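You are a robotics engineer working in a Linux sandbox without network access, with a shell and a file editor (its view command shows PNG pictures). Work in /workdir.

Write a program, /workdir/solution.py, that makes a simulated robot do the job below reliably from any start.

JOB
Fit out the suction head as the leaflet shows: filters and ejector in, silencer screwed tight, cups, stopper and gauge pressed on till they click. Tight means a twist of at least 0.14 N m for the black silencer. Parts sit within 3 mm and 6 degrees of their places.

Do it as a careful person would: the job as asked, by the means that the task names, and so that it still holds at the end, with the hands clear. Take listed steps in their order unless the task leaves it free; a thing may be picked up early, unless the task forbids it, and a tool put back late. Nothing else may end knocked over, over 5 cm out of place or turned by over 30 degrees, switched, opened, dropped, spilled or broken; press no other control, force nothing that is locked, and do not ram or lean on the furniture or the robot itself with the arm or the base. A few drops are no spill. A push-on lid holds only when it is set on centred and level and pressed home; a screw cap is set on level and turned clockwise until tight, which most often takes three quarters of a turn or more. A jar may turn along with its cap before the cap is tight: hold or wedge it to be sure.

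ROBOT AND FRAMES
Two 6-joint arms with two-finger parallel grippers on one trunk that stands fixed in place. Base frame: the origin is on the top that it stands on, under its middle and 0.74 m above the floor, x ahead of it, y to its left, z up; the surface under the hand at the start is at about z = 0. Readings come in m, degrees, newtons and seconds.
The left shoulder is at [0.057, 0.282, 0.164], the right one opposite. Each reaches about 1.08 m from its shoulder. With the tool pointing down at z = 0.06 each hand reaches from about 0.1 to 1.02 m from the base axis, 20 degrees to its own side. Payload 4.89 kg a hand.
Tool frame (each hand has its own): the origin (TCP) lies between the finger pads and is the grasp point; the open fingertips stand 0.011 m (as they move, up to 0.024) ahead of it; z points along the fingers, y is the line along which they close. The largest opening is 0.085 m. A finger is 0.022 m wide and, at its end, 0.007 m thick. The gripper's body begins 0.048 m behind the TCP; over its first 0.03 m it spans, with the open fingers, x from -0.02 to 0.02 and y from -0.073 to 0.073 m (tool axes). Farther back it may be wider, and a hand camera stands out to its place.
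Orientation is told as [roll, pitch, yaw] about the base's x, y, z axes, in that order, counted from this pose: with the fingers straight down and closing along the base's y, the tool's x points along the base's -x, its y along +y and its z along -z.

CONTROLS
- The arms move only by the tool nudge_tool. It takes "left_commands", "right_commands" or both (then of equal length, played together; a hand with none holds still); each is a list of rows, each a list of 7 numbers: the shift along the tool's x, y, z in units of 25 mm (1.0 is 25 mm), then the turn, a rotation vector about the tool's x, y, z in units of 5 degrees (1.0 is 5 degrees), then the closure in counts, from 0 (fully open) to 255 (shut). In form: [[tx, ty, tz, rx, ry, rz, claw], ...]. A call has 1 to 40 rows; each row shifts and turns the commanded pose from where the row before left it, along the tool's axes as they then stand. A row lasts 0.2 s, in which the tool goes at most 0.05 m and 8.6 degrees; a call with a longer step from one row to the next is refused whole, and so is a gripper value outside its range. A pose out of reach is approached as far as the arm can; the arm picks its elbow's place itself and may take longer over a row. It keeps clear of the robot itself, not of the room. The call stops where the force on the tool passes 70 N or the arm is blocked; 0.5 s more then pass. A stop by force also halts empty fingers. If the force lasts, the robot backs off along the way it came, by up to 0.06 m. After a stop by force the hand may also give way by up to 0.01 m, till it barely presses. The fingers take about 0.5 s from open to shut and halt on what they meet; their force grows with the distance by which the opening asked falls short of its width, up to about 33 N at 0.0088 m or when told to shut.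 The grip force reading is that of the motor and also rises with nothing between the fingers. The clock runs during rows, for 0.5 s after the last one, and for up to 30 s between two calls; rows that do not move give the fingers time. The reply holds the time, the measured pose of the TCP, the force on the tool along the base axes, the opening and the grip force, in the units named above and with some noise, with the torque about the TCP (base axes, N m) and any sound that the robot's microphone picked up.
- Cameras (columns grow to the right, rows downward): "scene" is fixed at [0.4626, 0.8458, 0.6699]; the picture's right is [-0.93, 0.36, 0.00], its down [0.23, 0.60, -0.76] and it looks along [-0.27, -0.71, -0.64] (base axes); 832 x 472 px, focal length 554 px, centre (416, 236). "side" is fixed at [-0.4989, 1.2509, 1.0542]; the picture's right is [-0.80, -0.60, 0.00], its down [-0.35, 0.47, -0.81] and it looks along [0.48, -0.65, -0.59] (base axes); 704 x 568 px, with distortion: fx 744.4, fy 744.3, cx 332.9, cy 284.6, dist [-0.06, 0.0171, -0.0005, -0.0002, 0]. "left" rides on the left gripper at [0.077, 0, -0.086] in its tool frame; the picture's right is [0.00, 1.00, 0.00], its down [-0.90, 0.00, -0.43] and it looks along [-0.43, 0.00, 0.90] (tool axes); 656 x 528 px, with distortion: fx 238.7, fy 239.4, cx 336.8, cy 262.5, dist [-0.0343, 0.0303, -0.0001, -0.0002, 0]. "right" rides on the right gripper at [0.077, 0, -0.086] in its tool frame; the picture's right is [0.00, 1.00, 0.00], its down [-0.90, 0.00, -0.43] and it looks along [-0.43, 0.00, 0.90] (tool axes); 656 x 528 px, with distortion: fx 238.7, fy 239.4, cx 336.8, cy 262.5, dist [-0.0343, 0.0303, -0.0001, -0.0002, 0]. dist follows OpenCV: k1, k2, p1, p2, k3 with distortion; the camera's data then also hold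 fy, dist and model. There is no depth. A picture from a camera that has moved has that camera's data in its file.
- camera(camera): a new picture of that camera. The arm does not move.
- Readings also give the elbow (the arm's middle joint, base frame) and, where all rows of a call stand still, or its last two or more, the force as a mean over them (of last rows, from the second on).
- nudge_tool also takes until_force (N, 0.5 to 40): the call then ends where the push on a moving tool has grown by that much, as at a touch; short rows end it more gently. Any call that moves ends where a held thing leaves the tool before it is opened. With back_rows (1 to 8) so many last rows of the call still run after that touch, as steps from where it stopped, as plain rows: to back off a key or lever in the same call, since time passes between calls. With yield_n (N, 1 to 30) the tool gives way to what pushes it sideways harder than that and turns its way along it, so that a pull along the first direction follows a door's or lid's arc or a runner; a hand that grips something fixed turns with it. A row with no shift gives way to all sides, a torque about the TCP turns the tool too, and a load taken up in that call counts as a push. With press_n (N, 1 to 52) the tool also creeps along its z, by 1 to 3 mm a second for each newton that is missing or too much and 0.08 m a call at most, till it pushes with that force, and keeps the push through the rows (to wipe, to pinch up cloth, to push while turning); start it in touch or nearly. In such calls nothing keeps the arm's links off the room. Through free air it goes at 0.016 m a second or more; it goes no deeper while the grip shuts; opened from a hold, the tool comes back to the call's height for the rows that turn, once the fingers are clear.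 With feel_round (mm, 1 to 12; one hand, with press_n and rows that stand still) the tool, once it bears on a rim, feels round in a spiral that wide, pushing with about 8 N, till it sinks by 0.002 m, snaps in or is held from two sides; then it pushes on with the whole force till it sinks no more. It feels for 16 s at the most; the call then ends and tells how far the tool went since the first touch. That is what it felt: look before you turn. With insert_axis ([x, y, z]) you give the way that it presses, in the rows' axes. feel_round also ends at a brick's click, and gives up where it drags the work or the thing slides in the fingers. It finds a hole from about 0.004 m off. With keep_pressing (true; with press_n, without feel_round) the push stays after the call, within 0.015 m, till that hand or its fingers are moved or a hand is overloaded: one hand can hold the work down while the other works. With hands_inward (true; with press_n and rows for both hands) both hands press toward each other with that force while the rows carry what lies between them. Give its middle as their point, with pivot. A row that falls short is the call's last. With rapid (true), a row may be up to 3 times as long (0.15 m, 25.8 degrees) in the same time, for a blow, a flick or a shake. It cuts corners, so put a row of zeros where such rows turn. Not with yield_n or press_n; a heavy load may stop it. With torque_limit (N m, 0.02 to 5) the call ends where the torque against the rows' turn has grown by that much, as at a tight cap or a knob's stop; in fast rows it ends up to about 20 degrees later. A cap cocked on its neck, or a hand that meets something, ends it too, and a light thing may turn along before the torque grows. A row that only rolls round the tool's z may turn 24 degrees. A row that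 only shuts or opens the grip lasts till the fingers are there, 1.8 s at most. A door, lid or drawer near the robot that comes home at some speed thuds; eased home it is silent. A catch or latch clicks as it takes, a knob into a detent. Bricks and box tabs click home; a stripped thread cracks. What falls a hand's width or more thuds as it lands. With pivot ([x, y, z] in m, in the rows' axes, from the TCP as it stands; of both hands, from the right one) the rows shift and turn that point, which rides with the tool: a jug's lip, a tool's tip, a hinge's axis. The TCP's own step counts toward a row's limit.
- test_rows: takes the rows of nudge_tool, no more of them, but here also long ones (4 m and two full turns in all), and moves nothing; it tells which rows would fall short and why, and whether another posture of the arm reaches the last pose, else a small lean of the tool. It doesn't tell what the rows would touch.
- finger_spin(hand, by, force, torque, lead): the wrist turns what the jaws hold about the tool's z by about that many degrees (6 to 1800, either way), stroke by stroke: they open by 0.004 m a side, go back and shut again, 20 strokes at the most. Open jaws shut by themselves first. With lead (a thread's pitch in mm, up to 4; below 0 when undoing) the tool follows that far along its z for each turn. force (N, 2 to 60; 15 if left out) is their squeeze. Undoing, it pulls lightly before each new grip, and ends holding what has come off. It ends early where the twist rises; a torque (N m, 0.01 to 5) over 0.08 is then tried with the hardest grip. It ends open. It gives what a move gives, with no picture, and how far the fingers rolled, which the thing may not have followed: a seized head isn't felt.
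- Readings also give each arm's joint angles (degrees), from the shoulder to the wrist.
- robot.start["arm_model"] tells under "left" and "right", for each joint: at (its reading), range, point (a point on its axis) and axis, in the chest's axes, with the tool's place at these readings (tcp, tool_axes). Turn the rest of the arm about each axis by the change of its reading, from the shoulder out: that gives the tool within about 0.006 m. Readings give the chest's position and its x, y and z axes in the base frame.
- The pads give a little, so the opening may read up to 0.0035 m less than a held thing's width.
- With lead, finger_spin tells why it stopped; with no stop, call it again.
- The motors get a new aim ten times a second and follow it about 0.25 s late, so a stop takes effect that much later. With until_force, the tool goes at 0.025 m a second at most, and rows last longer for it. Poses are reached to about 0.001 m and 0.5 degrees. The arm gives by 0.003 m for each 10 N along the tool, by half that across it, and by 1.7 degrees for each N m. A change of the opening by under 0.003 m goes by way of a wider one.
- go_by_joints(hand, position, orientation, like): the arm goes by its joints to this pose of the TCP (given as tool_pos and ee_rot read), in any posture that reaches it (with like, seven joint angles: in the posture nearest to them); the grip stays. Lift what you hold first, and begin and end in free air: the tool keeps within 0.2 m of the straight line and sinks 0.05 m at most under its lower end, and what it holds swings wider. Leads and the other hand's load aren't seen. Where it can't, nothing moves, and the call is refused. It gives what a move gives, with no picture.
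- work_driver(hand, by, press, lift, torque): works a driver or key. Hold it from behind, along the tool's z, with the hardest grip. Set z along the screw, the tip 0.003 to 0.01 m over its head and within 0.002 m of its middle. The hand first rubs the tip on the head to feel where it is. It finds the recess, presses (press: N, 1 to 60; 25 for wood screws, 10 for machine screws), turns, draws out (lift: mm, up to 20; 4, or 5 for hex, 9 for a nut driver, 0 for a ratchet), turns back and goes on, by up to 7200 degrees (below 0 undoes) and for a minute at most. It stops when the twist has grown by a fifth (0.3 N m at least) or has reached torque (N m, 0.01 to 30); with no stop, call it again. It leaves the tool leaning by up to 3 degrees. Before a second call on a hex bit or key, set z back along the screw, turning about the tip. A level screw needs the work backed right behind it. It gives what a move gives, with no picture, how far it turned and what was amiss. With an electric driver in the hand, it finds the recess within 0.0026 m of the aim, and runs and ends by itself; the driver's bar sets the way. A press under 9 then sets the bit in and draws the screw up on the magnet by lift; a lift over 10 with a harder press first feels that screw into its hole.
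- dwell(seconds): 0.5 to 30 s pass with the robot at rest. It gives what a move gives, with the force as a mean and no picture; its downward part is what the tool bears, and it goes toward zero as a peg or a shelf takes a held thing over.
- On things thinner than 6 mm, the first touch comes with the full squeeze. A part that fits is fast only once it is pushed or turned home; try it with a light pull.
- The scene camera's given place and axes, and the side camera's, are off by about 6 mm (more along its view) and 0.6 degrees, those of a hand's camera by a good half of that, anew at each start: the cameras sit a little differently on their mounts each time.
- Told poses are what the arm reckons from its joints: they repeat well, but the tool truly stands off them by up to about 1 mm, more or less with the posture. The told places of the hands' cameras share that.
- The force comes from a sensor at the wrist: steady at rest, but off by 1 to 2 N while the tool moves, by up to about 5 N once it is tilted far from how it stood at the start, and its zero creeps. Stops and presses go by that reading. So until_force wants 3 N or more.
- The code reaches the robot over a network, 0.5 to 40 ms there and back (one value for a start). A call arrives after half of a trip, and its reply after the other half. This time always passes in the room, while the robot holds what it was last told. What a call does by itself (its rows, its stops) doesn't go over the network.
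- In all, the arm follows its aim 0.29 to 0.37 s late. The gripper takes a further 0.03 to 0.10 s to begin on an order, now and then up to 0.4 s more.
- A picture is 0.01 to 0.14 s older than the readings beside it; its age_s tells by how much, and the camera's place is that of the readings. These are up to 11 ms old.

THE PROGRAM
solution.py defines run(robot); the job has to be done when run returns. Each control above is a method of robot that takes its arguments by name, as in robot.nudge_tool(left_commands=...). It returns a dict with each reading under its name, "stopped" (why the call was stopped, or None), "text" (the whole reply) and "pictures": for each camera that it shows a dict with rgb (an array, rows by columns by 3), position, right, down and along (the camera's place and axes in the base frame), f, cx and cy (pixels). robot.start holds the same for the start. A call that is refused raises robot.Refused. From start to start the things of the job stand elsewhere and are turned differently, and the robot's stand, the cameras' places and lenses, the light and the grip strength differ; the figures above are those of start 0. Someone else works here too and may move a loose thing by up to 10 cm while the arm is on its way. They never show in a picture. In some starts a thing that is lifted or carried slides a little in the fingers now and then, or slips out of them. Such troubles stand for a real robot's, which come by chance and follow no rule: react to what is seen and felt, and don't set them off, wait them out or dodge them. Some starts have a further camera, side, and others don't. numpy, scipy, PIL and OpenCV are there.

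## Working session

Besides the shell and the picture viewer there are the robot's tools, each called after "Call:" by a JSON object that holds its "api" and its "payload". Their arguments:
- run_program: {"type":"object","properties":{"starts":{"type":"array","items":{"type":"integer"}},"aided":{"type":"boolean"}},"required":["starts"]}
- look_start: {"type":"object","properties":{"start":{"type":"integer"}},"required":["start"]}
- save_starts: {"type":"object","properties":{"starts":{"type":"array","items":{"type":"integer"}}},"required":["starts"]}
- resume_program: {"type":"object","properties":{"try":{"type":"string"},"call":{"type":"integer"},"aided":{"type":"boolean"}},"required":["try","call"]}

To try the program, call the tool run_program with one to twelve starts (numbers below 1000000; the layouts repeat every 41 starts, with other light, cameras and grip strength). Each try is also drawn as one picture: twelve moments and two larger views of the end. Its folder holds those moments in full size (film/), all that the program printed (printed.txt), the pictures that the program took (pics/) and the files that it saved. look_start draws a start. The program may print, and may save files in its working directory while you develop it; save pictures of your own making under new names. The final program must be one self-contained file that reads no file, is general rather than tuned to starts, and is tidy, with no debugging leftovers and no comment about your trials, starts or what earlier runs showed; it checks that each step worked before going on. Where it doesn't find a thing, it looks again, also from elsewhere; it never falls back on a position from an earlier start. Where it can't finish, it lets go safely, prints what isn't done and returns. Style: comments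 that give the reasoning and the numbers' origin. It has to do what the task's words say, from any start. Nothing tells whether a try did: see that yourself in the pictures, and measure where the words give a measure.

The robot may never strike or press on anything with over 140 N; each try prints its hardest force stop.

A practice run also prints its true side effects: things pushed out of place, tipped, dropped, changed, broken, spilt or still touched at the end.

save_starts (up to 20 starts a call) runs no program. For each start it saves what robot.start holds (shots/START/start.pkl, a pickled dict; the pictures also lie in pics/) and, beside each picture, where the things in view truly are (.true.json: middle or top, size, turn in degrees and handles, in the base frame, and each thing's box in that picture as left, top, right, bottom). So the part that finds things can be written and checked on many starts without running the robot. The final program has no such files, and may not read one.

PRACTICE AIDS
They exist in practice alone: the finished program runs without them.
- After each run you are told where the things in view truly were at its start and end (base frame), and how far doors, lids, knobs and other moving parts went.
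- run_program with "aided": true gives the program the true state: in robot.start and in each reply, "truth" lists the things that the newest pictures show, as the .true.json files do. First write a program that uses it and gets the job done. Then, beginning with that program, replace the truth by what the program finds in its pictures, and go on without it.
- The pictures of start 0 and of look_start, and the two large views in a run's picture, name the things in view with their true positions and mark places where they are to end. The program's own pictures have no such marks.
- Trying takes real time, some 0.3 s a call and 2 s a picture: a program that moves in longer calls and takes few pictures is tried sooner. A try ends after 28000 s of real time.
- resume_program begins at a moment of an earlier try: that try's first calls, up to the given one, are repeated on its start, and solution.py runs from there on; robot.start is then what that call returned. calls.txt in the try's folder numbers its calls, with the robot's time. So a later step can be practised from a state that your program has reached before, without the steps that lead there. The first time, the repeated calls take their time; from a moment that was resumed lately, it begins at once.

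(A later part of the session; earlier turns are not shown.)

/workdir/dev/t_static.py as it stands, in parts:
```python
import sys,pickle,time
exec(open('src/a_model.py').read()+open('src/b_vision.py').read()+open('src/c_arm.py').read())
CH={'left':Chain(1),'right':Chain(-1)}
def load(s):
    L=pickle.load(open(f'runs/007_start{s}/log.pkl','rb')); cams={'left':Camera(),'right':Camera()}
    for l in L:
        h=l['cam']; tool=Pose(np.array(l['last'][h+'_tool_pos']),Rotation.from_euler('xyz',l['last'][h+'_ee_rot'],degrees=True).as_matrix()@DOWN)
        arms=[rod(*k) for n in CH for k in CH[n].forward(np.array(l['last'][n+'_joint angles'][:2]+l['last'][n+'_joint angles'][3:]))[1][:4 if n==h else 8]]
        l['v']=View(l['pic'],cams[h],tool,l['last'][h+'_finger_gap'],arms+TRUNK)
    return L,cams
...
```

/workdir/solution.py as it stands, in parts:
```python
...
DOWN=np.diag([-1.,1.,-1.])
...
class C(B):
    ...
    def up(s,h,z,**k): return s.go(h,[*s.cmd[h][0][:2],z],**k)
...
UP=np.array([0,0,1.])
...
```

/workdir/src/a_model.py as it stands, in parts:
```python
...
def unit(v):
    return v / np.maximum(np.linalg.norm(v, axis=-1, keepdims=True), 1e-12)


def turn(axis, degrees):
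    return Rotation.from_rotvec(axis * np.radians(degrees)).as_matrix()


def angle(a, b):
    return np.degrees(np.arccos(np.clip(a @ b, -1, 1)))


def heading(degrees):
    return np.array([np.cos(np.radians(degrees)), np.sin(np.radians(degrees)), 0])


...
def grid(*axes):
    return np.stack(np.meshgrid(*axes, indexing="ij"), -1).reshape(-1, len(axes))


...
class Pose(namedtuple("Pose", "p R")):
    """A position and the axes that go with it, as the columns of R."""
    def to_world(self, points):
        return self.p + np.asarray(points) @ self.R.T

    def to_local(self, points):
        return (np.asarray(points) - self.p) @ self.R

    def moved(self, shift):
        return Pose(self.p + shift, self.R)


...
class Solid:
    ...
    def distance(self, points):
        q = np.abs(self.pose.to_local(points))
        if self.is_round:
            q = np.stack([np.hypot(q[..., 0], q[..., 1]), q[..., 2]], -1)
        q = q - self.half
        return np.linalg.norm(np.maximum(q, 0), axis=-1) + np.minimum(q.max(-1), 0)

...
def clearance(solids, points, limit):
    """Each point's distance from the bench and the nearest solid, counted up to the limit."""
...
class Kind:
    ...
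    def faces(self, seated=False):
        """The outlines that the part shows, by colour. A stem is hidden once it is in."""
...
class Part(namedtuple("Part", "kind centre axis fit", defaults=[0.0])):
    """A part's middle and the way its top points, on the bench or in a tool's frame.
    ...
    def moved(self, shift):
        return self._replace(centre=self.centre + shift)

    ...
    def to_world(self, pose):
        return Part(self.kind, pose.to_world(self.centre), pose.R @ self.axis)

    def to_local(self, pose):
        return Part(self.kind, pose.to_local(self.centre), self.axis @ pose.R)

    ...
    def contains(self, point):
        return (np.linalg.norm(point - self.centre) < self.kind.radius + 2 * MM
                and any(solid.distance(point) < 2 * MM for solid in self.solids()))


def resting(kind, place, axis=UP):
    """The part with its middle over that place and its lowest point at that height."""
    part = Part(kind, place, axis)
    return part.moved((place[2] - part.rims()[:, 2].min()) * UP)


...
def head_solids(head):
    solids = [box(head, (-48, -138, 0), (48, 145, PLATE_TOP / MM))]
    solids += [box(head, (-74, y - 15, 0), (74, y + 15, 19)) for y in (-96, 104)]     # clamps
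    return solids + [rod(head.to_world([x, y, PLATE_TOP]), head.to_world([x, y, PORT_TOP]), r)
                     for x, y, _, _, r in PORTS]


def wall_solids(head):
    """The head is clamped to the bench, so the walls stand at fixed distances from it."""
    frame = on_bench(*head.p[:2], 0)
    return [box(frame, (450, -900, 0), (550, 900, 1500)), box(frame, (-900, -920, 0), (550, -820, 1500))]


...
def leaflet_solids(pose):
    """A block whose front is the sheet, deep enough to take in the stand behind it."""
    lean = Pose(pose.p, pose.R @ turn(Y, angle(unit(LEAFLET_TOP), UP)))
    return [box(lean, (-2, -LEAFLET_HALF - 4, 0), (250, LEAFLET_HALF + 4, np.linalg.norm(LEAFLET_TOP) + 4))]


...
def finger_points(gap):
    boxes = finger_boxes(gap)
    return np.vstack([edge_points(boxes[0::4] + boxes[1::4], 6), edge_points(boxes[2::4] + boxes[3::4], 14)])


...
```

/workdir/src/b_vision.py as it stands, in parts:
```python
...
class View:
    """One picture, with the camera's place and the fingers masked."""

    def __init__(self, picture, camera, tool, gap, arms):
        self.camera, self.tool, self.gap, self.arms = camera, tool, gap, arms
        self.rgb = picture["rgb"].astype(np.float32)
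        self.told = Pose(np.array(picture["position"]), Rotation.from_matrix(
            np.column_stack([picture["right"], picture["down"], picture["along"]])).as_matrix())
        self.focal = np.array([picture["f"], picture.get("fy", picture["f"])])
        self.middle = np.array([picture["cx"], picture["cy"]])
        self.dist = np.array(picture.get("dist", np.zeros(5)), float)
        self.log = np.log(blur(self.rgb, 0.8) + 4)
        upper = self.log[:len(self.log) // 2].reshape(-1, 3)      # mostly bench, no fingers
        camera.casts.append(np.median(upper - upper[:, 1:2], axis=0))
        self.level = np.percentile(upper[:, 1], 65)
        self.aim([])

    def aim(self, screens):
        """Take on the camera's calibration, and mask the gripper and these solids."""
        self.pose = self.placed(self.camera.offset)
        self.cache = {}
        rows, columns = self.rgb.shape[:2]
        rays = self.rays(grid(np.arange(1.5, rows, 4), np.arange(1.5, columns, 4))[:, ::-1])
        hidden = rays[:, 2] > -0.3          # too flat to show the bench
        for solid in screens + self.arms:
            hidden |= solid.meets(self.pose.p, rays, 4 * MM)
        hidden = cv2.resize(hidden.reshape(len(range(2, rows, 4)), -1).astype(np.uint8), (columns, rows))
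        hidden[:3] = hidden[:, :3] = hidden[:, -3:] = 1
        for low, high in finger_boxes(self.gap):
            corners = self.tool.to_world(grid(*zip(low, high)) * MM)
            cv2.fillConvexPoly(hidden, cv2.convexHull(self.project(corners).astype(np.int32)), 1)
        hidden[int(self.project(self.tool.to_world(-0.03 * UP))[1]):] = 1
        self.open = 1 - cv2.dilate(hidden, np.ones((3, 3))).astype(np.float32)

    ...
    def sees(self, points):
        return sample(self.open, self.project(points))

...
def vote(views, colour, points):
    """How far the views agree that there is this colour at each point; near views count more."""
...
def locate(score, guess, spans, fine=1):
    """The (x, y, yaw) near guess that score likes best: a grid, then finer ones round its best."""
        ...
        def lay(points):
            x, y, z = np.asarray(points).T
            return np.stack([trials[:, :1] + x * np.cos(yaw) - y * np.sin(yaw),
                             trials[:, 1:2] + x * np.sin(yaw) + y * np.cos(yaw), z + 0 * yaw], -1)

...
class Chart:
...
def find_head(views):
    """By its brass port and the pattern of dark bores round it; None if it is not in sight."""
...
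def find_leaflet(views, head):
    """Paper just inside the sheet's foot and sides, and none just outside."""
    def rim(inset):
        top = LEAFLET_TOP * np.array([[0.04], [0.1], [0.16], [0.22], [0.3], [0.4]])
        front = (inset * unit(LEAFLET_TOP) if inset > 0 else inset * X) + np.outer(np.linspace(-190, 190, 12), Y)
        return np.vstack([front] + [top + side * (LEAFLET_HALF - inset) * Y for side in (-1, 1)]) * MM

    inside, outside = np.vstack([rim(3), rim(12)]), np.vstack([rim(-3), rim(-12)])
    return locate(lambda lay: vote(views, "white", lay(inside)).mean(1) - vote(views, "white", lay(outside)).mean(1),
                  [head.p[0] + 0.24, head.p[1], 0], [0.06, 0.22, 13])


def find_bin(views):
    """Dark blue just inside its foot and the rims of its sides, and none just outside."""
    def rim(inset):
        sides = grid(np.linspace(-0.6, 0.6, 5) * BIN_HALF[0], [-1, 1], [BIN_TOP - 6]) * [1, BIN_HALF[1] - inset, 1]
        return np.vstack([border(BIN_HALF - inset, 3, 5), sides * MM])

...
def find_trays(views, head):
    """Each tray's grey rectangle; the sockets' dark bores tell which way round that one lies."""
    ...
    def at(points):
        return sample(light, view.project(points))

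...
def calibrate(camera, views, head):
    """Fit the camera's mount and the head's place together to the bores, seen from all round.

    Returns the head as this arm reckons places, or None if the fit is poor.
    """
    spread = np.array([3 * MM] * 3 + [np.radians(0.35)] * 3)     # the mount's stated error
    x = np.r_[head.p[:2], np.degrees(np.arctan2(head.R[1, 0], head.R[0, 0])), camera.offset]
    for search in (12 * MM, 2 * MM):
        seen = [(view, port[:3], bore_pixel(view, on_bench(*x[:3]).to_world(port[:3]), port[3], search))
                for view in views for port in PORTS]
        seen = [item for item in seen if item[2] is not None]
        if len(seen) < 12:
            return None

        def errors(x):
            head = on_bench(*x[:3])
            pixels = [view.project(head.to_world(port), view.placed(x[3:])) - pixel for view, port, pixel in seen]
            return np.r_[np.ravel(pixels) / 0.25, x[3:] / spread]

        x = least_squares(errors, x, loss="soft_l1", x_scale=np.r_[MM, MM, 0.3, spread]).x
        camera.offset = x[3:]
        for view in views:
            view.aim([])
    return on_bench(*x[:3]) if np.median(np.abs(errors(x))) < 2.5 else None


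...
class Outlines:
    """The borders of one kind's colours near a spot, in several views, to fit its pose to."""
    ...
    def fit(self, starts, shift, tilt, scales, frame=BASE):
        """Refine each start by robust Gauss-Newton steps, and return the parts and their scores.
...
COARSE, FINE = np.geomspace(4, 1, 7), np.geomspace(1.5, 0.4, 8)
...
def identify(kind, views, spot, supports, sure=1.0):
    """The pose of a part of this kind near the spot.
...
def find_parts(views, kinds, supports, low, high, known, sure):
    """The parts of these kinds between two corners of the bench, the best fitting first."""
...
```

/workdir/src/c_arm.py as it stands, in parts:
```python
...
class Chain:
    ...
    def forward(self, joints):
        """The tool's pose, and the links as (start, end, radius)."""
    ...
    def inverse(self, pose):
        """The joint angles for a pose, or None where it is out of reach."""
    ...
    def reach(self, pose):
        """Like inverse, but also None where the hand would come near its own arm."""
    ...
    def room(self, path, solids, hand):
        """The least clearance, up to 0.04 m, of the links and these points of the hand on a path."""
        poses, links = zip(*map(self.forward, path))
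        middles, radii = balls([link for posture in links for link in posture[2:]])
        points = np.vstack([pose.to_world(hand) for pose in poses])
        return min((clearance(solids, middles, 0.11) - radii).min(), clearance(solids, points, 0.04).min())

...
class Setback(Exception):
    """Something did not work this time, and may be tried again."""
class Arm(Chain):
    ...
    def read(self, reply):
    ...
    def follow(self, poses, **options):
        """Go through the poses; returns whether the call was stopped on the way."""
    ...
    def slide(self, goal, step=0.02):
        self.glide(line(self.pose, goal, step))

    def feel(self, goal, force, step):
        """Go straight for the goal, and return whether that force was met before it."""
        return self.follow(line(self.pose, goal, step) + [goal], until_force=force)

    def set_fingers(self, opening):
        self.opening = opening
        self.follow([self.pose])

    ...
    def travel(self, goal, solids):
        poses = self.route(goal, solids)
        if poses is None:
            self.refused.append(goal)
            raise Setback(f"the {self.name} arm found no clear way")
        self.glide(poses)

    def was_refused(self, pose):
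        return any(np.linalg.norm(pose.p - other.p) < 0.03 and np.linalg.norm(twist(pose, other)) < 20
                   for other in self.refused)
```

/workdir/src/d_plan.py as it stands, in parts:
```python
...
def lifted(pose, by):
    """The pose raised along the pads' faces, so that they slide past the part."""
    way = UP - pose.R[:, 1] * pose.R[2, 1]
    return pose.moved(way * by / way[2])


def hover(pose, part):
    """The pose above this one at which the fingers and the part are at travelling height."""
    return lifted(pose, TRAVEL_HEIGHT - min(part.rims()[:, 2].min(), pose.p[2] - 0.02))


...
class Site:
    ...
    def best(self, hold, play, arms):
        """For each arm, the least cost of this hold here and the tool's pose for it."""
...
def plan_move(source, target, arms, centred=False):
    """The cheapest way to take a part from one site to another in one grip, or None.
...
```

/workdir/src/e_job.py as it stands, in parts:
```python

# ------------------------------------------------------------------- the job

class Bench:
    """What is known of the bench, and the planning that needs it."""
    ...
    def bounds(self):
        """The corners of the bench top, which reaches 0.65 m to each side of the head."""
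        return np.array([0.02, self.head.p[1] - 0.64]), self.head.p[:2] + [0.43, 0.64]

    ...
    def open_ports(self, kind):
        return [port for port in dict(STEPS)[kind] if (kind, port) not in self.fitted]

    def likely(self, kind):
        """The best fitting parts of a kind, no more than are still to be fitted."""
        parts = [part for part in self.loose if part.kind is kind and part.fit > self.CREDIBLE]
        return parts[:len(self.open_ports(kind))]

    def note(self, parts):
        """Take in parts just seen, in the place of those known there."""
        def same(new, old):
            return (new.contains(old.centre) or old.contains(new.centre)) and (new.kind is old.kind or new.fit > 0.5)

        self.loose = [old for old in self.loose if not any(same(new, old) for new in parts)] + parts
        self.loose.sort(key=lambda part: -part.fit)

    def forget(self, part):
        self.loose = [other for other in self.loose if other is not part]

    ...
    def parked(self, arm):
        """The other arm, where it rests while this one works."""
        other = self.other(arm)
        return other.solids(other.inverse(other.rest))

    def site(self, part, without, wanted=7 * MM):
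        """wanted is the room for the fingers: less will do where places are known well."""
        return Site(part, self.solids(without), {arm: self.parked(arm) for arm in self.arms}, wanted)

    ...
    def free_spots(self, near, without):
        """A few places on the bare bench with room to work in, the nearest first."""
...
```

```bash
cd /workdir; export OMP_NUM_THREADS=1; mv src/e_job.py src/e_bench.py; python - <<'E'
b=open('src/b_vision.py').read()
b=b.replace('''    def __init__(self, picture, camera, tool, gap, arms):''','''    def __init__(self, picture, camera, tool, gap, arms, screens=()):''').replace("        self.aim([])\n\n    def aim(self, screens):","        self.aim(screens)\n\n    def aim(self, screens=()):").replace("for solid in screens + self.arms:","for solid in [*screens, *self.arms]:").replace("view.aim([])","view.aim()")
open('src/b_vision.py','w').write(b)
e=open('src/e_bench.py').read()
e=e.replace("# ------------------------------------------------------------------- the job\n\nclass Bench",'''# Ways for the camera to look, in the tool's axes: along the fingers, 28 degrees towards them,
# and as far to each side. Any two are about 30 degrees apart and clear of the open fingers.
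SIGHTS = unit(np.array([(0, 0, 1), (-0.47, 0, 0.88), (-0.2, 0.47, 0.86), (-0.2, -0.47, 0.86)]))


class Bench''')
i=e.index('    def note(self'); j=e.index('    def forget(')
e=e[:i]+'''    def note(self, parts):
        """Take in parts just seen. A credible one takes the place of what was known there."""
        for new in sorted(parts, key=lambda part: part.fit):
            there = [old for old in self.loose if (new.contains(old.centre) or old.contains(new.centre))
                     and (new.kind is old.kind or new.fit > old.fit + 0.3)]
            if new.fit > self.CREDIBLE or not there:
                self.loose = [old for old in self.loose if not any(old is part for part in there)] + [new]
        self.loose.sort(key=lambda part: -part.fit)

'''+e[j:]
e=e.replace('''    def site(self, part, without''','''    def viewpoints(self, arm, spot, distance, like):
        """Two clear poses from which the arm's camera sees the spot, or None.

        Best are those at about that distance, with the tool upright and turned like these axes.
        """
        solids, hand = self.solids() + self.parked(arm), np.vstack([PALM, finger_points(arm.WIDE)])
        screens = [solid for solid in solids if solid.distance(spot) > 3 * MM]
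        options = []
        for yaw, pitch, extra in itertools.product(range(0, 360, 30), (0, 25, -20, 45), (0, 0.03, 0.08)):
            axes = turn(UP, yaw) @ turn(Y, pitch) @ DOWN
            options.append((abs(pitch) / 20 + angle(axes[:, 1], like[:, 1]) / 120 + extra / 0.04, axes, distance + extra))
        for strict, (_, axes, far) in itertools.product((True, False), sorted(options, key=lambda option: option[0])):
            poses = []
            for way in SIGHTS @ axes.T:
                pose = Pose(spot - far * way - axes @ LENS, axes)
                hidden = clearance(screens, spot - np.outer(np.arange(0.015, far, 0.006), way), 0.01).min() < 3 * MM
                if way[2] < -0.6 and not (strict and hidden) and not arm.was_refused(pose):
                    joints = arm.reach(pose)
                    if joints is not None and arm.room([joints], solids, hand) > 0.02:
                        poses.append(pose)
                if len(poses) == 2:
                    return poses
        return None

    def site(self, part, without''')
open('src/e_bench.py','w').write(e)
E
cat > src/f_job.py <<'E'


# ------------------------------------------------------------------- the job

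# Survey poses for the left hand, mirrored for the right: x, y, z and pitch. Between them they
# see all of the bench twice, and they stay above and before anything that stands on it.
SURVEY = ((0.40, 0.46, 0.28, 0), (0.36, 0.50, 0.24, 25), (0.50, 0.38, 0.30, 0), (0.42, 0.15, 0.26, 0),
          (0.25, 0.12, 0.26, 0), (0.33, 0.30, 0.24, 20))
# Yaw and height of the tool for calibration: opposite views cancel the bias in each other.
CALIBRATION = ((-90, 0.13), (-90, 0.19), (0, 0.19), (0, 0.13), (90, 0.13), (90, 0.19), (180, 0.19), (180, 0.13))
CLOSE, FAR = 0.17, 0.27         # the camera's distance to judge a part, and to search
GIVE = 0.3 * MM                 # how far the arm yields to each newton


class Stuck(Exception):
    """The job cannot be finished."""


class Job:
    def __init__(self, robot):
        self.robot = robot
        self.arms = [Arm(robot, "left", 1), Arm(robot, "right", -1)]
        self.bench = Bench(self.arms)
        self.active = self.arms[0]
        self.unsearched = []        # where to look next for a missing part
        self.failures = []          # where parts could not be picked

    # Moving and looking

    def go(self, arm, pose):
        """One arm works at a time, while the other rests."""
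        other = self.bench.other(arm)
        if np.linalg.norm(other.pose.p - other.rest.p) > 0.02:
            self.active = other
            other.travel(other.rest, self.bench.solids() + arm.solids(arm.joints))
        self.active = arm
        arm.travel(pose, self.bench.solids() + other.solids(other.joints))

    def picture(self, arm):
        other = self.bench.other(arm)
        return View(self.robot.camera(camera=arm.name)["pictures"][arm.name], arm.camera, arm.pose, arm.gap,
                    TRUNK + arm.solids(arm.joints)[:4] + other.solids(other.joints),
                    () if arm.held else self.bench.screens)

    def pictures(self, arm, poses):
        """From as many of the poses as the arm can get to."""
        views = []
        for pose in poses:
            try:
                self.go(arm, pose)
                views.append(self.picture(arm))
            except Setback:
                self.recover()
        return views

    def look_at(self, spot, distance, first, like=DOWN):
        for arm in (first, self.bench.other(first)):
            poses = self.bench.viewpoints(arm, spot, distance, like)
            if poses:
                arm.opening = arm.WIDE
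                views = self.pictures(arm, poses)
                if len(views) == 2:
                    return views
        raise Setback("there is no place to look from")

    def scan(self, views, spot, span, kinds=KINDS):
        """Bring the list of parts up to date round the spot; returns those seen."""
        bench, (low, high) = self.bench, self.bench.bounds()
        for part in bench.loose:
            seen = all(view.sees(part.centre[None])[0] > 0.9 for view in views)
            if seen and max(vote(views, colour, part.centre[None])[0] for colour in part.kind.faces()) < 0.05:
                bench.forget(part)
        return find_parts(views, kinds, bench.supports, np.maximum(spot[:2] - span, low),
                          np.minimum(spot[:2] + span, high), list(bench.fitted.values()), 0.55)

    # Getting to know the bench

    def survey(self):
        bench, views = self.bench, []
        for arm in self.arms:
            # The hands start over the leaflet: back and up first, then aside.
            arm.slide(Pose(np.array([arm.pose.p[0] - 0.1, arm.pose.p[1], 0.36]), DOWN), ROW)
            arm.travel(arm.rest, TRUNK)
        for shift in np.array([(0, 0, 0), (-0.03, -0.06, -0.02)]):
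            for arm in self.arms:
                views += self.pictures(arm, [Pose(([x, y, z] + shift) * [1, arm.side, 1], turn(Y, pitch) @ DOWN)
                                             for x, y, z, pitch in SURVEY])
            bench.head = find_head(views)
            if bench.head:
                break
        else:
            raise Stuck("the suction head is not in sight")
        self.map_furniture(views)
        for arm in self.arms:
            views += self.calibrate(arm)
        bench.head = arm.head
        self.map_furniture(views)
        bench.supports += find_trays(views, bench.head)
        bench.note(find_parts(views, KINDS, bench.supports, *bench.bounds(), [], 0.5))

    def map_furniture(self, views):
        """Each thing found is masked in the pictures, since its colours would mislead."""
        bench = self.bench
        bench.screens, bench.supports = [], head_solids(bench.head)
        for find in (lambda: wall_solids(bench.head), lambda: find_leaflet(views, bench.head), lambda: find_bin(views)):
            bench.screens += find()
            for view in views:
                view.aim(bench.screens)

    def calibrate(self, arm):
        views = []
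        for offset in (0.05, 0.08):     # the camera is 0.077 m behind the fingers
            views += self.pictures(arm, [Pose(self.bench.head.p + offset * heading(yaw) + height * UP,
                                              turn(UP, yaw) @ DOWN) for yaw, height in CALIBRATION])
            arm.head = calibrate(arm.camera, views, self.bench.head)
            if arm.head:
                return views
        raise Stuck(f"the {arm.name} camera cannot make out the head's bores")

    # Finding a part

    def plan_search(self, near):
        """Sweep the bench in cells that one look covers, outward from this place."""
        low, high = self.bench.bounds()
        spots = grid(np.linspace(low[0] + 0.11, high[0] - 0.1, 3), np.linspace(low[1] + 0.11, high[1] - 0.11, 6), [0.015])
        spots = sorted(spots[clearance(self.bench.screens + TRUNK, spots, 0.01) > 0],
                       key=lambda spot: np.linalg.norm(spot - near))
        self.unsearched = [np.r_[near[:2], 0.015]] + spots

    def nearer(self, spot):
        """The arm on that side of the bench; in the middle, the one at work."""
        return self.active if abs(spot[1]) < 0.12 else self.arms[int(spot[1] < 0)]

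    def candidate(self, kind):
        """The part to go for next, searching if none is known."""
        bench, sweeps = self.bench, 0
        while True:
            parts = bench.likely(kind) or [part for part in bench.loose if part.kind is kind][:1]
            if parts:
                # Lying parts first, while the head is still open; those that gave trouble last.
                return min(parts, key=lambda part: 0.3 * (part.axis[2] > 0.7) + np.linalg.norm(part.centre - self.active.pose.p)
                           + sum(np.linalg.norm(part.centre - spot) < 0.02 for spot in self.failures))
            if not self.unsearched:
                if sweeps:
                    raise Stuck(f"no further {kind.name} is to be found")
                sweeps += 1
                self.plan_search(bench.head.p)
            spot = self.unsearched.pop(0)
            try:
                # The second sweep looks from the other side.
                views = self.look_at(spot, FAR, self.nearer(spot), turn(UP, 90 * sweeps) @ DOWN)
                bench.note(self.scan(views, spot, 0.14))
            except Setback:
                continue

    def inspect(self, kind):
        """A part of this kind as seen from close by just now, and the arm that saw it."""
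        bench = self.bench
        for _ in range(12):
            part = self.candidate(kind)
            site = bench.site(part, part)
            rough = plan_move(site, site, {arm: 0.3 * (arm is not self.active) for arm in self.arms})
            bench.forget(part)
            views = (self.look_at(part.centre, CLOSE, rough.arm, rough.pick.R) if rough
                     else self.look_at(part.centre, CLOSE, self.nearer(part.centre)))
            bench.note([seen for seen in self.scan(views, part.centre, 0.06) if seen.fit > bench.CREDIBLE])
            for seen in bench.loose:
                if seen.kind is kind and np.linalg.norm(seen.centre - part.centre) < 0.04:
                    bench.forget(seen)
                    seen = identify(kind, views, seen.centre, bench.supports)
                    if seen.fit > bench.CREDIBLE:
                        bench.note([seen])
                        return seen
            if part.fit > 0.4:      # it has been moved, and will not be far
                self.plan_search(part.centre)
        raise Setback(f"no {kind.name} was where one seemed to be")

    # Handling it

    def pick(self, part, plan):
        arm, kind, solids = plan.arm, part.kind, self.bench.solids()
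        arm.opening = kind.width + plan.play
        above = hover(plan.pick, part)
        lower = lifted(plan.pick, 0.05)
        joints = arm.inverse(lower)
        self.go(arm, lower if joints is not None and arm.room([joints], solids, arm.hand()) > 0.015 else above)
        if arm.feel(plan.pick, 5, 0.005):
            if np.linalg.norm(arm.pose.p - plan.pick.p) > 3 * MM:
                raise Setback(f"the fingers met something beside the {kind.name}")
            arm.slide(lifted(arm.pose, 3 * MM))
        arm.set_fingers(0)
        if abs(arm.gap - kind.width) > 0.2 * kind.width + 2 * MM:
            raise Setback(f"the fingers did not close on the {kind.name}")
        # The pads centre the part and square it up.
        seen = part.to_local(arm.pose)
        arm.held = Part(kind, seen.centre * [1, 0, 1], unit(seen.axis * [1, 0, 1]))
        self.bench.forget(part)
        arm.slide(above)

    def check_hold(self, arm):
        """See how the part lies between the pads now, as it may have slid or turned."""
        held, view = arm.held.to_world(arm.pose), self.picture(arm)
        outlines = Outlines(held.kind, [view], held.centre, 12 * MM)
        starts = [Part(held.kind, held.centre - drop * UP, turn(arm.pose.R[:, 1], lean) @ held.axis)
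                  for drop in (0, 5 * MM) for lean in (0, -15, 15)]
        parts, scores = outlines.fit(starts, np.array([1, 0.3, 2]) * MM, (10, 1), np.r_[COARSE[3:], FINE], arm.pose)
        scores[0] *= 1.1        # of fits that are as good, the unmoved one is the likeliest
        seen = outlines.rated(parts[scores.argmax()]).to_local(arm.pose)
        arm.held = Part(held.kind, seen.centre * [1, 0, 1], unit(seen.axis * [1, 0, 1]))

    def bring(self, arm, site):
        """Carry the part over the site, and return the pose that puts it there."""
        def aim():
            pose = site.best(arm.held, PLAYS[1], [arm])[arm][1]
            if pose is None:
                raise Setback(f"the {arm.held.kind.name} cannot be put there as it is held")
            return pose

        pose = aim()
        self.go(arm, hover(pose, site.part))
        self.check_hold(arm)
        # The same way round as before, with the part's axis and middle made to fit again.
        held = arm.held.to_world(pose)
        axes = Rotation.align_vectors([site.part.axis], [held.axis])[0].as_matrix() @ pose.R
        return Pose(site.part.centre - axes @ arm.held.centre, axes)

    def let_go(self, arm, zero):
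        """Take the load off first, or the fingers would jump forward as they open."""
        part = arm.held.to_world(arm.pose)
        if arm.force[2] > zero + 2:
            arm.follow([arm.pose.moved((arm.force[2] - zero - 1) * GIVE * UP)])
        arm.held = None
        arm.set_fingers(arm.gap + PLAYS[1])
        arm.slide(hover(arm.pose, part))

    def set_down(self, arm, goal):
        pose = self.bring(arm, self.bench.site(goal, None))
        arm.slide(pose.moved(0.012 * UP))
        zero = arm.force[2]
        arm.feel(pose.moved(-4 * MM * UP), 3, 0.002)
        self.bench.note([goal._replace(fit=1.0)])
        self.let_go(arm, zero)

    def insert(self, arm, port):
        """Lower the part into its port, feeling round for the way in if it meets the rim."""
        kind, bench = arm.held.kind, self.bench
        pose = self.bring(arm, bench.site(bench.seat(kind, port, arm.head), None, 4 * MM))
        if kind.fixing == "screw" and (angle(arm.held.axis, -UP) > 4 or abs(arm.held.centre[0]) > 3 * MM):
            raise Setback("the silencer has slid off the fingers' axis")
        inside = max([PORT_TOP] + [part.at(part.kind.length)[2] for (_, at), part in bench.fitted.items() if at == port])
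        arm.slide(pose.moved((inside - kind.seat + 5 * MM) * UP))
        zero, arm.heard = arm.force[2], ""
        # A thread begins 5 mm over the seat and a catch lower; a rim stops the part 11 mm over it or more.
        arm.feel(pose.moved(-3 * MM * UP), 4, 0.002)
        for _ in range(2):
            if arm.pose.p[2] > pose.p[2] + 7 * MM and "snap" not in arm.heard:
                arm.follow([arm.pose] * 5, press_n=12, feel_round=4, insert_axis=list(map(float, -arm.pose.R[2])))
        if arm.pose.p[2] > pose.p[2] + 7 * MM and "snap" not in arm.heard:
            raise Setback(f"the {kind.name} did not find its way in")
        if kind.fixing == "screw":
            return self.screw(arm, pose)
        if kind.fixing == "click" and "snap" not in arm.heard:
            arm.feel(pose.moved(-8 * MM * UP), 15, 0.001)
        home = kind.fixing == "drop" or "snap" in arm.heard
        self.let_go(arm, zero)
        return home

    def screw(self, arm, pose):
        """Turn the silencer till it is tight: 0.2 N m leaves a margin over the 0.14 asked for."""
        part, arm.held, tight = arm.held.to_world(pose), None, False
        for _ in range(4):      # three turns of its 1.5 mm thread bring it home
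            reply = arm.read(self.robot.finger_spin(hand=arm.name, by=720, force=20, torque=0.2, lead=1.5))
            tight = "torque asked for" in (reply["stopped"] or "")
            if tight:
                break
        arm.opening = arm.gap
        arm.slide(hover(arm.pose, part))
        return tight

    def sits(self, views, kind, port):
        """Whether the pictures show the part down in its place, to 2.5 mm and 5 degrees."""
        head = next(arm.head for arm in self.arms if arm.camera is views[0].camera)
        seat = self.bench.seat(kind, port, head)
        outlines = Outlines(kind, views, seat.centre, 12 * MM, seated=True)
        parts, scores = outlines.fit([seat.moved(rise * UP) for rise in (0, 5 * MM, 12 * MM)],
                                     np.array([0.5, 0.5, 5]) * MM, 1, np.r_[COARSE[3:], FINE])
        seen = outlines.rated(parts[scores.argmax()])
        return seen.fit > 0.2 and np.linalg.norm(seen.centre - seat.centre) < 2.5 * MM and angle(seen.axis, UP) < 5

    def confirm(self, kind, port, views):
        """Enter the part as fitted if these views, or else two more, show it so."""
        bench, seat = self.bench, self.bench.seat(kind, port, self.bench.head)
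        if not (views and self.sits(views, kind, port)):
            views = self.look_at(seat.centre, CLOSE, self.active, self.active.pose.R)
            if not self.sits(views, kind, port):
                bench.fitted.pop((kind, port), None)
                bench.note(self.scan(views, seat.centre, 0.08, [kind]))
                self.plan_search(seat.centre)
                raise Setback(f"the {kind.name} does not sit in its place")
        bench.fitted[kind, port] = seat

    def fit_one(self, kind):
        part = self.inspect(kind)
        self.failures.append(part.centre)
        plan = self.bench.plan(part, {arm: 1.5 * (arm is not self.active) for arm in self.arms})
        if plan is None:
            raise Setback(f"there is no way to grip that {kind.name}")
        self.pick(part, plan)
        self.failures.pop()
        if isinstance(plan.goal, Part):
            self.set_down(plan.arm, plan.goal)
        elif self.insert(plan.arm, plan.goal):
            self.confirm(kind, plan.goal, [self.picture(plan.arm)])
        else:
            self.bench.note([self.bench.seat(kind, plan.goal, plan.arm.head)._replace(fit=1.0)])
            raise Setback(f"the {kind.name} is not fast")

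    def recover(self):
        """Bring the working hand back to free air, empty."""
        arm, bench = self.active, self.bench
        if arm.held and arm.gap < arm.held.kind.width / 2:
            arm.held = None
            self.plan_search(arm.pose.p)
        if not arm.held and not arm.opening:
            arm.set_fingers(min(arm.gap + 2 * PLAYS[0], arm.WIDE))
        if arm.pose.p[2] < TRAVEL_HEIGHT + 0.04:
            arm.feel(lifted(arm.pose, TRAVEL_HEIGHT + 0.04 - arm.pose.p[2]), 20, 0.005)
        if arm.held:
            kind = arm.held.kind
            for axis, spot in itertools.product([UP, X, Y, -X, -Y], bench.free_spots(arm.pose.p * [1, 1, 0], None)):
                goal = resting(kind, spot, axis)
                if bench.site(goal, None).best(arm.held, PLAYS[1], [arm])[arm][1]:
                    return self.set_down(arm, goal)

    def attempt(self, action, *arguments):
        """Do it; after a setback, get ready to go on."""
        try:
            return action(*arguments)
        except Setback as setback:
            print(f"Setback: {setback}.")
        for _ in range(3):
            try:
                return self.recover()
            except Setback as setback:
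                print(f"Setback: {setback}.")

    def work(self):
        bench = self.bench
        self.survey()
        for kind, ports in STEPS:
            self.unsearched = []
            for _ in range(2 * len(ports) + 8):
                if bench.open_ports(kind):
                    self.attempt(self.fit_one, kind)
            if bench.open_ports(kind):
                raise Stuck(f"a {kind.name} could not be fitted")

    def finish(self):
        self.attempt(self.recover)
        self.attempt(self.go, self.active, self.active.rest)
        left = [f"{len(self.bench.open_ports(kind))} x {kind.name}" for kind in KINDS if self.bench.open_ports(kind)]
        print("Not done: " + ", ".join(left) + "." if left else "Done: all parts are fitted.")


def run(robot):
    job = Job(robot)
    try:
        job.work()
    except (Stuck, Setback, robot.Refused) as reason:
        print(f"Giving up: {reason}.")
    job.finish()
E
python - <<'E'
b=open('src/b_vision.py').read()
b=b.replace('''    return locate(lambda lay: vote(views, "white", lay(inside)).mean(1) - vote(views, "white", lay(outside)).mean(1),
                  [head.p[0] + 0.24, head.p[1], 0], [0.06, 0.22, 13])
''','''    pose, score = locate(lambda lay: vote(views, "white", lay(inside)).mean(1)
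                         - vote(views, "white", lay(outside)).mean(1), [head.p[0] + 0.24, head.p[1], 0], [0.06, 0.22, 13])
    return leaflet_solids(pose) if score > 0.1 else []
''')
open('src/b_vision.py','w').write(b)
E
cat > dev/layer.py <<'E'


# ======================= development layer (never in the final program) =======================
import pickle, sys, time, traceback
MODE = open('/workdir/dev/mode.txt').read().split() if False else "@@MODE@@".split()
_LOG = open('log.txt', 'w', buffering=1)
_NAME = {'white filter': FILTER, 'small suction cup': SMALL_CUP, 'large suction cup': LARGE_CUP, 'green ejector cartridge': EJECTOR,
         'black silencer': SILENCER, 'red stopper': STOPPER, 'vacuum gauge': GAUGE}
_S = dict(t=0, n=0, truth=[], cpu=time.process_time(), calls=0)
def mm(v): return '(' + ','.join(f'{x * 1000:.1f}' for x in v) + ')'
def log(*a): _LOG.write(f"{_S['t']:.1f} " + ' '.join(map(str, a)) + '\n')
def desc(p): return f"{p.kind.name} {mm(p.centre)} T{angle(p.axis, UP):.0f} h{np.degrees(np.arctan2(p.axis[1], p.axis[0])):.0f} f{p.fit:.2f}"
def err(p):
    c = [(np.linalg.norm(p.centre - t['centre']), i) for i, t in enumerate(_S['truth'] or []) if _NAME.get(t['name']) is p.kind]
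    if not c: return 'notruth'
    t = _S['truth'][min(c)[1]]
    return f"err{mm(p.centre - t['centre'])} trueT{t['tilt']}"
def pack(S): return [(x.pose.p, x.pose.R, x.half, x.is_round) for x in S]
def packp(p): return (p.kind.name, p.centre, p.axis, p.fit)
class Proxy:
    def __init__(s, r): s.r, s.start, s.Refused = r, r.start, r.Refused
    def __getattr__(s, name):
        def call(**k):
            cpu = time.process_time() - _S['cpu']
            r = getattr(s.r, name)(**k); _S['cpu'] = time.process_time(); _S['calls'] += 1
            _S['t'] = r.get('t', _S['t'])
            who = '<'.join(f.name for f in reversed(traceback.extract_stack(limit=7)[:-1]) if f.name not in ('follow', 'glide', 'wrapped', 'attempt', 'work'))
            if name == 'camera': _S['truth'], _S['pic'] = r.get('truth'), r['pictures'][k['camera']]; log(f"  #{_S['calls']} camera {_S['n']}"); return r
            if name == 'test_rows':
                if any('fall short' in x for x in r): log('  TEST', r['text'][:300].replace('\n', ' | '))
                return r
            h = k.get('hand') or ('left' if 'left_commands' in k else 'right')
            extra = {a: b for a, b in r.items() if not a.startswith(('left_', 'right_', 'chest', 'stopped')) and 'allow a turn' not in a
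                     and a not in ('text', 'pictures', 't', 'truth', 'stops so far')}
            log(f"  #{_S['calls']} {who} {h[0]} n{len(k.get(h + '_commands', []))}", {a: b for a, b in k.items() if 'commands' not in a and a not in ('hand', 'insert_axis')} or '',
                mm(r[h + '_tool_pos']), r[h + '_ee_rot'], 'F', r[h + '_wrist_force'], f"gap{r[h + '_finger_gap'] * 1000:.1f}",
                (r['stopped'] or '')[:110], extra or '', f'cpu{cpu:.1f}' if cpu > 1 else '')
            return r
        return call
def after(cls, name, fn):
    old = getattr(cls, name)
    def wrapped(*a, **k):
        out = old(*a, **k); fn(out, *a, **k); return out
    setattr(cls, name, wrapped)
def _save(view, job, arm):
    b = job.bench; stack = [f.name for f in traceback.extract_stack(limit=9) if f.name != 'wrapped']
    pickle.dump(dict(pic=_S['pic'], arm=arm.name, tool=tuple(arm.pose), gap=arm.gap, arms=pack(view.arms), screens=pack(b.screens), sup=pack(b.supports),
                     off=arm.camera.offset, cast=np.median(arm.camera.casts, 0), truth=_S['truth'], stack=stack, t=_S['t'], held=arm.held and packp(arm.held),
                     head=arm.head and tuple(arm.head), fitted=[(k.name, p) for k, p in b.fitted]), open(f"v{_S['n']:03d}.pkl", 'wb'))
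    _S['n'] += 1
after(Job, 'picture', _save)
def _surveyed(_, job):
    b = job.bench
    for a in job.arms: log('CAL', a.name, mm(a.head.p), f'{np.degrees(a.head.R[1, 0]):.2f}', mm(a.camera.offset[:3]), np.round(np.degrees(a.camera.offset[3:]), 2))
    for p in b.loose: log('SEEN', desc(p))
    pickle.dump(dict(head=tuple(b.head), screens=pack(b.screens), sup=pack(b.supports), loose=[packp(p) for p in b.loose],
                     off={a.name: a.camera.offset for a in job.arms}), open('survey.pkl', 'wb'))
    if 'survey' in MODE: raise Stuck('survey only')
after(Job, 'survey', _surveyed)
after(Job, 'candidate', lambda p, job, kind: log('CAND', desc(p)))
after(Job, 'inspect', lambda p, job, kind: log('INSP', desc(p), err(p)))
def _planned(p, b, part, arms):
    if p is None: return log('PLAN none')
    log(f"PLAN {p.arm.name} cost{p.cost:.1f} lean{np.degrees(np.arctan2(p.hold.axis[0], -p.hold.axis[2])):.0f} hold{mm(p.hold.centre)} play{p.play * 1000:.0f}",
        'goal', desc(p.goal) if isinstance(p.goal, Part) else p.goal)
after(Bench, 'plan', _planned)
_hold = Job.check_hold
def check_hold(job, arm):
    was = arm.held; _hold(job, arm); now = arm.held
    log('HOLD', now.kind.name, 'moved', mm(now.centre - was.centre), f"{np.degrees(np.arctan2(now.axis[0], -now.axis[2]) - np.arctan2(was.axis[0], -was.axis[2])):.1f}deg",
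        'was', err(was.to_world(arm.pose)), 'now', err(now.to_world(arm.pose)), f'T{angle(now.to_world(arm.pose).axis, UP):.0f}')
Job.check_hold = check_hold
_rated = Outlines.rated
def rated(o, part):
    _S['rated'] = _rated(o, part); return _S['rated']
Outlines.rated = rated
after(Job, 'sits', lambda ok, job, views, kind, port: log('SITS', ok, port, len(views), desc(_S['rated']), 'vs seat', mm(_S['rated'].centre - job.bench.seat(kind, port, job.active.head).centre),
      'seat', err(job.bench.seat(kind, port, job.active.head))))
_print = print
def print(*a): log('PRINT', *a); _print(f"{_S['t']:.0f}", *a)
_run = run
def run(robot):
    try: _run(Proxy(robot))
    except Exception:
        log(traceback.format_exc()); raise
    log('END cpu', round(time.process_time()))
E
sed -i "s|^MODE = .*|MODE = '@@MODE@@'.split()|" dev/layer.py
cat > dev/build.sh <<'E'
#!/bin/bash
# build.sh [dev [mode words]]: concatenate the sections; with "dev", append the logging layer
cd /workdir; cat src/[a-z]_*.py > /tmp/sol.py
if [ "$1" = dev ]; then shift; sed "s/@@MODE@@/$*/" dev/layer.py >> /tmp/sol.py; fi
python -m py_compile /tmp/sol.py && cp /tmp/sol.py solution.py
E
dev/build.sh dev survey; cat > /tmp/t.py <<'E'
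import glob,pickle,time
exec(''.join(open(f).read() for f in sorted(glob.glob('src/[a-z]_*.py'))))
class R: start=pickle.load(open('shots/6/start.pkl','rb'))
j=Job(R)
for a in j.arms:
    print(a.joints,np.round(a.inverse(a.pose),1),np.round(a.forward(a.joints)[0].p-a.pose.p,4))
    for x,y,z,p in SURVEY: print(a.reach(Pose(np.array([x,y*a.side,z]),turn(Y,p)@DOWN)) is not None,end=' ')
    print([round(r,2) for r in np.arange(0.15,0.4,0.01) if a.reach(Pose(np.array([0.06+r,0.42*a.side,0.05]),DOWN)) is not None][0])
print(len(PALM),len(finger_points(0.02)))
E
python /tmp/t.py
```

```text
[-33.   -5.7 106.8 101.3  90.  -33. ] [-32.9  -5.6 106.8 101.3  89.9 -33. ] [-0.0001  0.0008  0.0009]
True True True True True True 0.22
[38.3  4.4 86.4 90.9 90.  38.4] [38.3  4.3 86.5 90.9 89.9 38.4] [0.0005 0.0001 0.0002]
True True True True True True 0.22
136 240
```

Call:
{"api": "run_program", "payload": {"starts": [0,6], "aided": true}}

```text
start 0: the program ran to its end; ended at 132 s after 99 calls; force stops 0; side effects: none; picture: runs/009_start0/film.png
truly, at the start (base frame, m): white filter middle [0.377, -0.366, 0.012], turned 44.0 degrees; white filter middle [0.241, -0.263, 0.012], turned 6.0 degrees; white filter middle [0.589, -0.212, 0.012], turned 54.0 degrees; white filter middle [0.359, 0.003, 0.012], turned -89.0 degrees; white filter middle [0.39, 0.03, 0.012], turned -41.0 degrees; white filter middle [0.151, -0.127, 0.012], turned 39.0 degrees; green ejector cartridge middle [0.239, -0.215, 0.018], turned 24.0 degrees; large suction cup middle [0.15, 0.109, 0.017], turned -3.0 degrees; small suction cup middle [0.354, 0.317, 0.023], turned 43.0 degrees; large suction cup middle [0.29, 0.47, 0.016], turned 61.0 degrees; large suction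 cup middle [0.166, 0.194, 0.017], turned -17.0 degrees; small suction cup middle [0.457, 0.255, 0.012], turned -124.0 degrees; large suction cup middle [0.499, 0.387, 0.017], turned -168.0 degrees; black silencer middle [0.449, -0.03, 0.019], turned 85.0 degrees; red stopper middle [0.139, -0.032, 0.013], turned 143.0 degrees; vacuum gauge middle [0.449, -0.216, 0.023], turned -67.0 degrees
truly, at the end (base frame, m): white filter middle [0.377, -0.366, 0.012], turned 44.0 degrees; white filter middle [0.241, -0.263, 0.012], turned 6.0 degrees; white filter middle [0.589, -0.212, 0.012], turned 54.0 degrees; white filter middle [0.359, 0.003, 0.012], turned -89.0 degrees; white filter middle [0.39, 0.03, 0.012], turned -41.0 degrees; white filter middle [0.151, -0.127, 0.012], turned 39.0 degrees; green ejector cartridge middle [0.239, -0.215, 0.018], turned 24.0 degrees; large suction cup middle [0.15, 0.109, 0.017], turned -3.0 degrees; small suction cup middle [0.354, 0.317, 0.023], turned 43.0 degrees; large suction cup middle [0.29, 0.47, 0.016], turned 61.0 degrees; large suction cup middle [0.166, 0.194, 0.017], turned -17.0 degrees; small suction cup middle [0.457, 0.255, 0.012], turned -124.0 degrees; large suction cup middle [0.499, 0.387, 0.017], turned -168.0 degrees; black silencer middle [0.449, -0.03, 0.019], turned 85.0 degrees; red stopper middle [0.139, -0.032, 0.013], turned 143.0 degrees; vacuum gauge middle [0.449, -0.216, 0.023], turned -67.0 degrees
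95 Giving up: survey only.
132 Not done: 6 x filter, 2 x small cup, 4 x large cup, 1 x ejector, 1 x silencer, 1 x stopper, 1 x gauge.

start 6: the program ran to its end; ended at 135 s after 99 calls; force stops 0; side effects: none; picture: runs/009_start6/film.png
truly, at the start (base frame, m): white filter middle [0.061, -0.078, 0.012], turned 29.0 degrees; white filter middle [0.271, 0.149, 0.012], turned 177.0 degrees; white filter middle [0.37, -0.33, 0.012], turned 100.0 degrees; white filter middle [0.379, 0.143, 0.012], turned 45.0 degrees; white filter middle [0.229, -0.285, 0.018], turned 57.0 degrees; white filter middle [0.249, -0.04, 0.012], turned 8.0 degrees; green ejector cartridge middle [0.055, -0.136, 0.018], turned -97.0 degrees; large suction cup middle [0.332, 0.141, 0.017], turned -180.0 degrees; small suction cup middle [0.182, 0.561, 0.017], turned 26.0 degrees; large suction cup middle [0.139, 0.305, 0.017], turned 142.0 degrees; large suction cup middle [0.277, 0.091, 0.017], turned 77.0 degrees; small suction cup middle [0.39, 0.399, 0.017], turned -143.0 degrees; large suction cup middle [0.348, 0.241, 0.017], turned -13.0 degrees; black silencer middle [0.261, -0.343, 0.019], turned -158.0 degrees; red stopper middle [0.331, 0.097, 0.013], turned 40.0 degrees; vacuum gauge middle [0.361, -0.03, 0.017], turned 168.0 degrees
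truly, at the end (base frame, m): white filter middle [0.061, -0.078, 0.012], turned 29.0 degrees; white filter middle [0.271, 0.149, 0.012], turned 177.0 degrees; white filter middle [0.37, -0.33, 0.012], turned 100.0 degrees; white filter middle [0.379, 0.143, 0.012], turned 45.0 degrees; white filter middle [0.229, -0.285, 0.018], turned 57.0 degrees; white filter middle [0.249, -0.04, 0.012], turned 8.0 degrees; green ejector cartridge middle [0.055, -0.136, 0.018], turned -97.0 degrees; large suction cup middle [0.332, 0.141, 0.017], turned -180.0 degrees; small suction cup middle [0.182, 0.561, 0.017], turned 26.0 degrees; large suction cup middle [0.139, 0.305, 0.017], turned 142.0 degrees; large suction cup middle [0.277, 0.091, 0.017], turned 77.0 degrees; small suction cup middle [0.39, 0.399, 0.017], turned -143.0 degrees; large suction cup middle [0.348, 0.241, 0.017], turned -13.0 degrees; black silencer middle [0.261, -0.343, 0.019], turned -158.0 degrees; red stopper middle [0.331, 0.097, 0.013], turned 40.0 degrees; vacuum gauge middle [0.361, -0.03, 0.017], turned 168.0 degrees
98 Giving up: survey only.
135 Not done: 6 x filter, 2 x small cup, 4 x large cup, 1 x ejector, 1 x silencer, 1 x stopper, 1 x gauge.
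```

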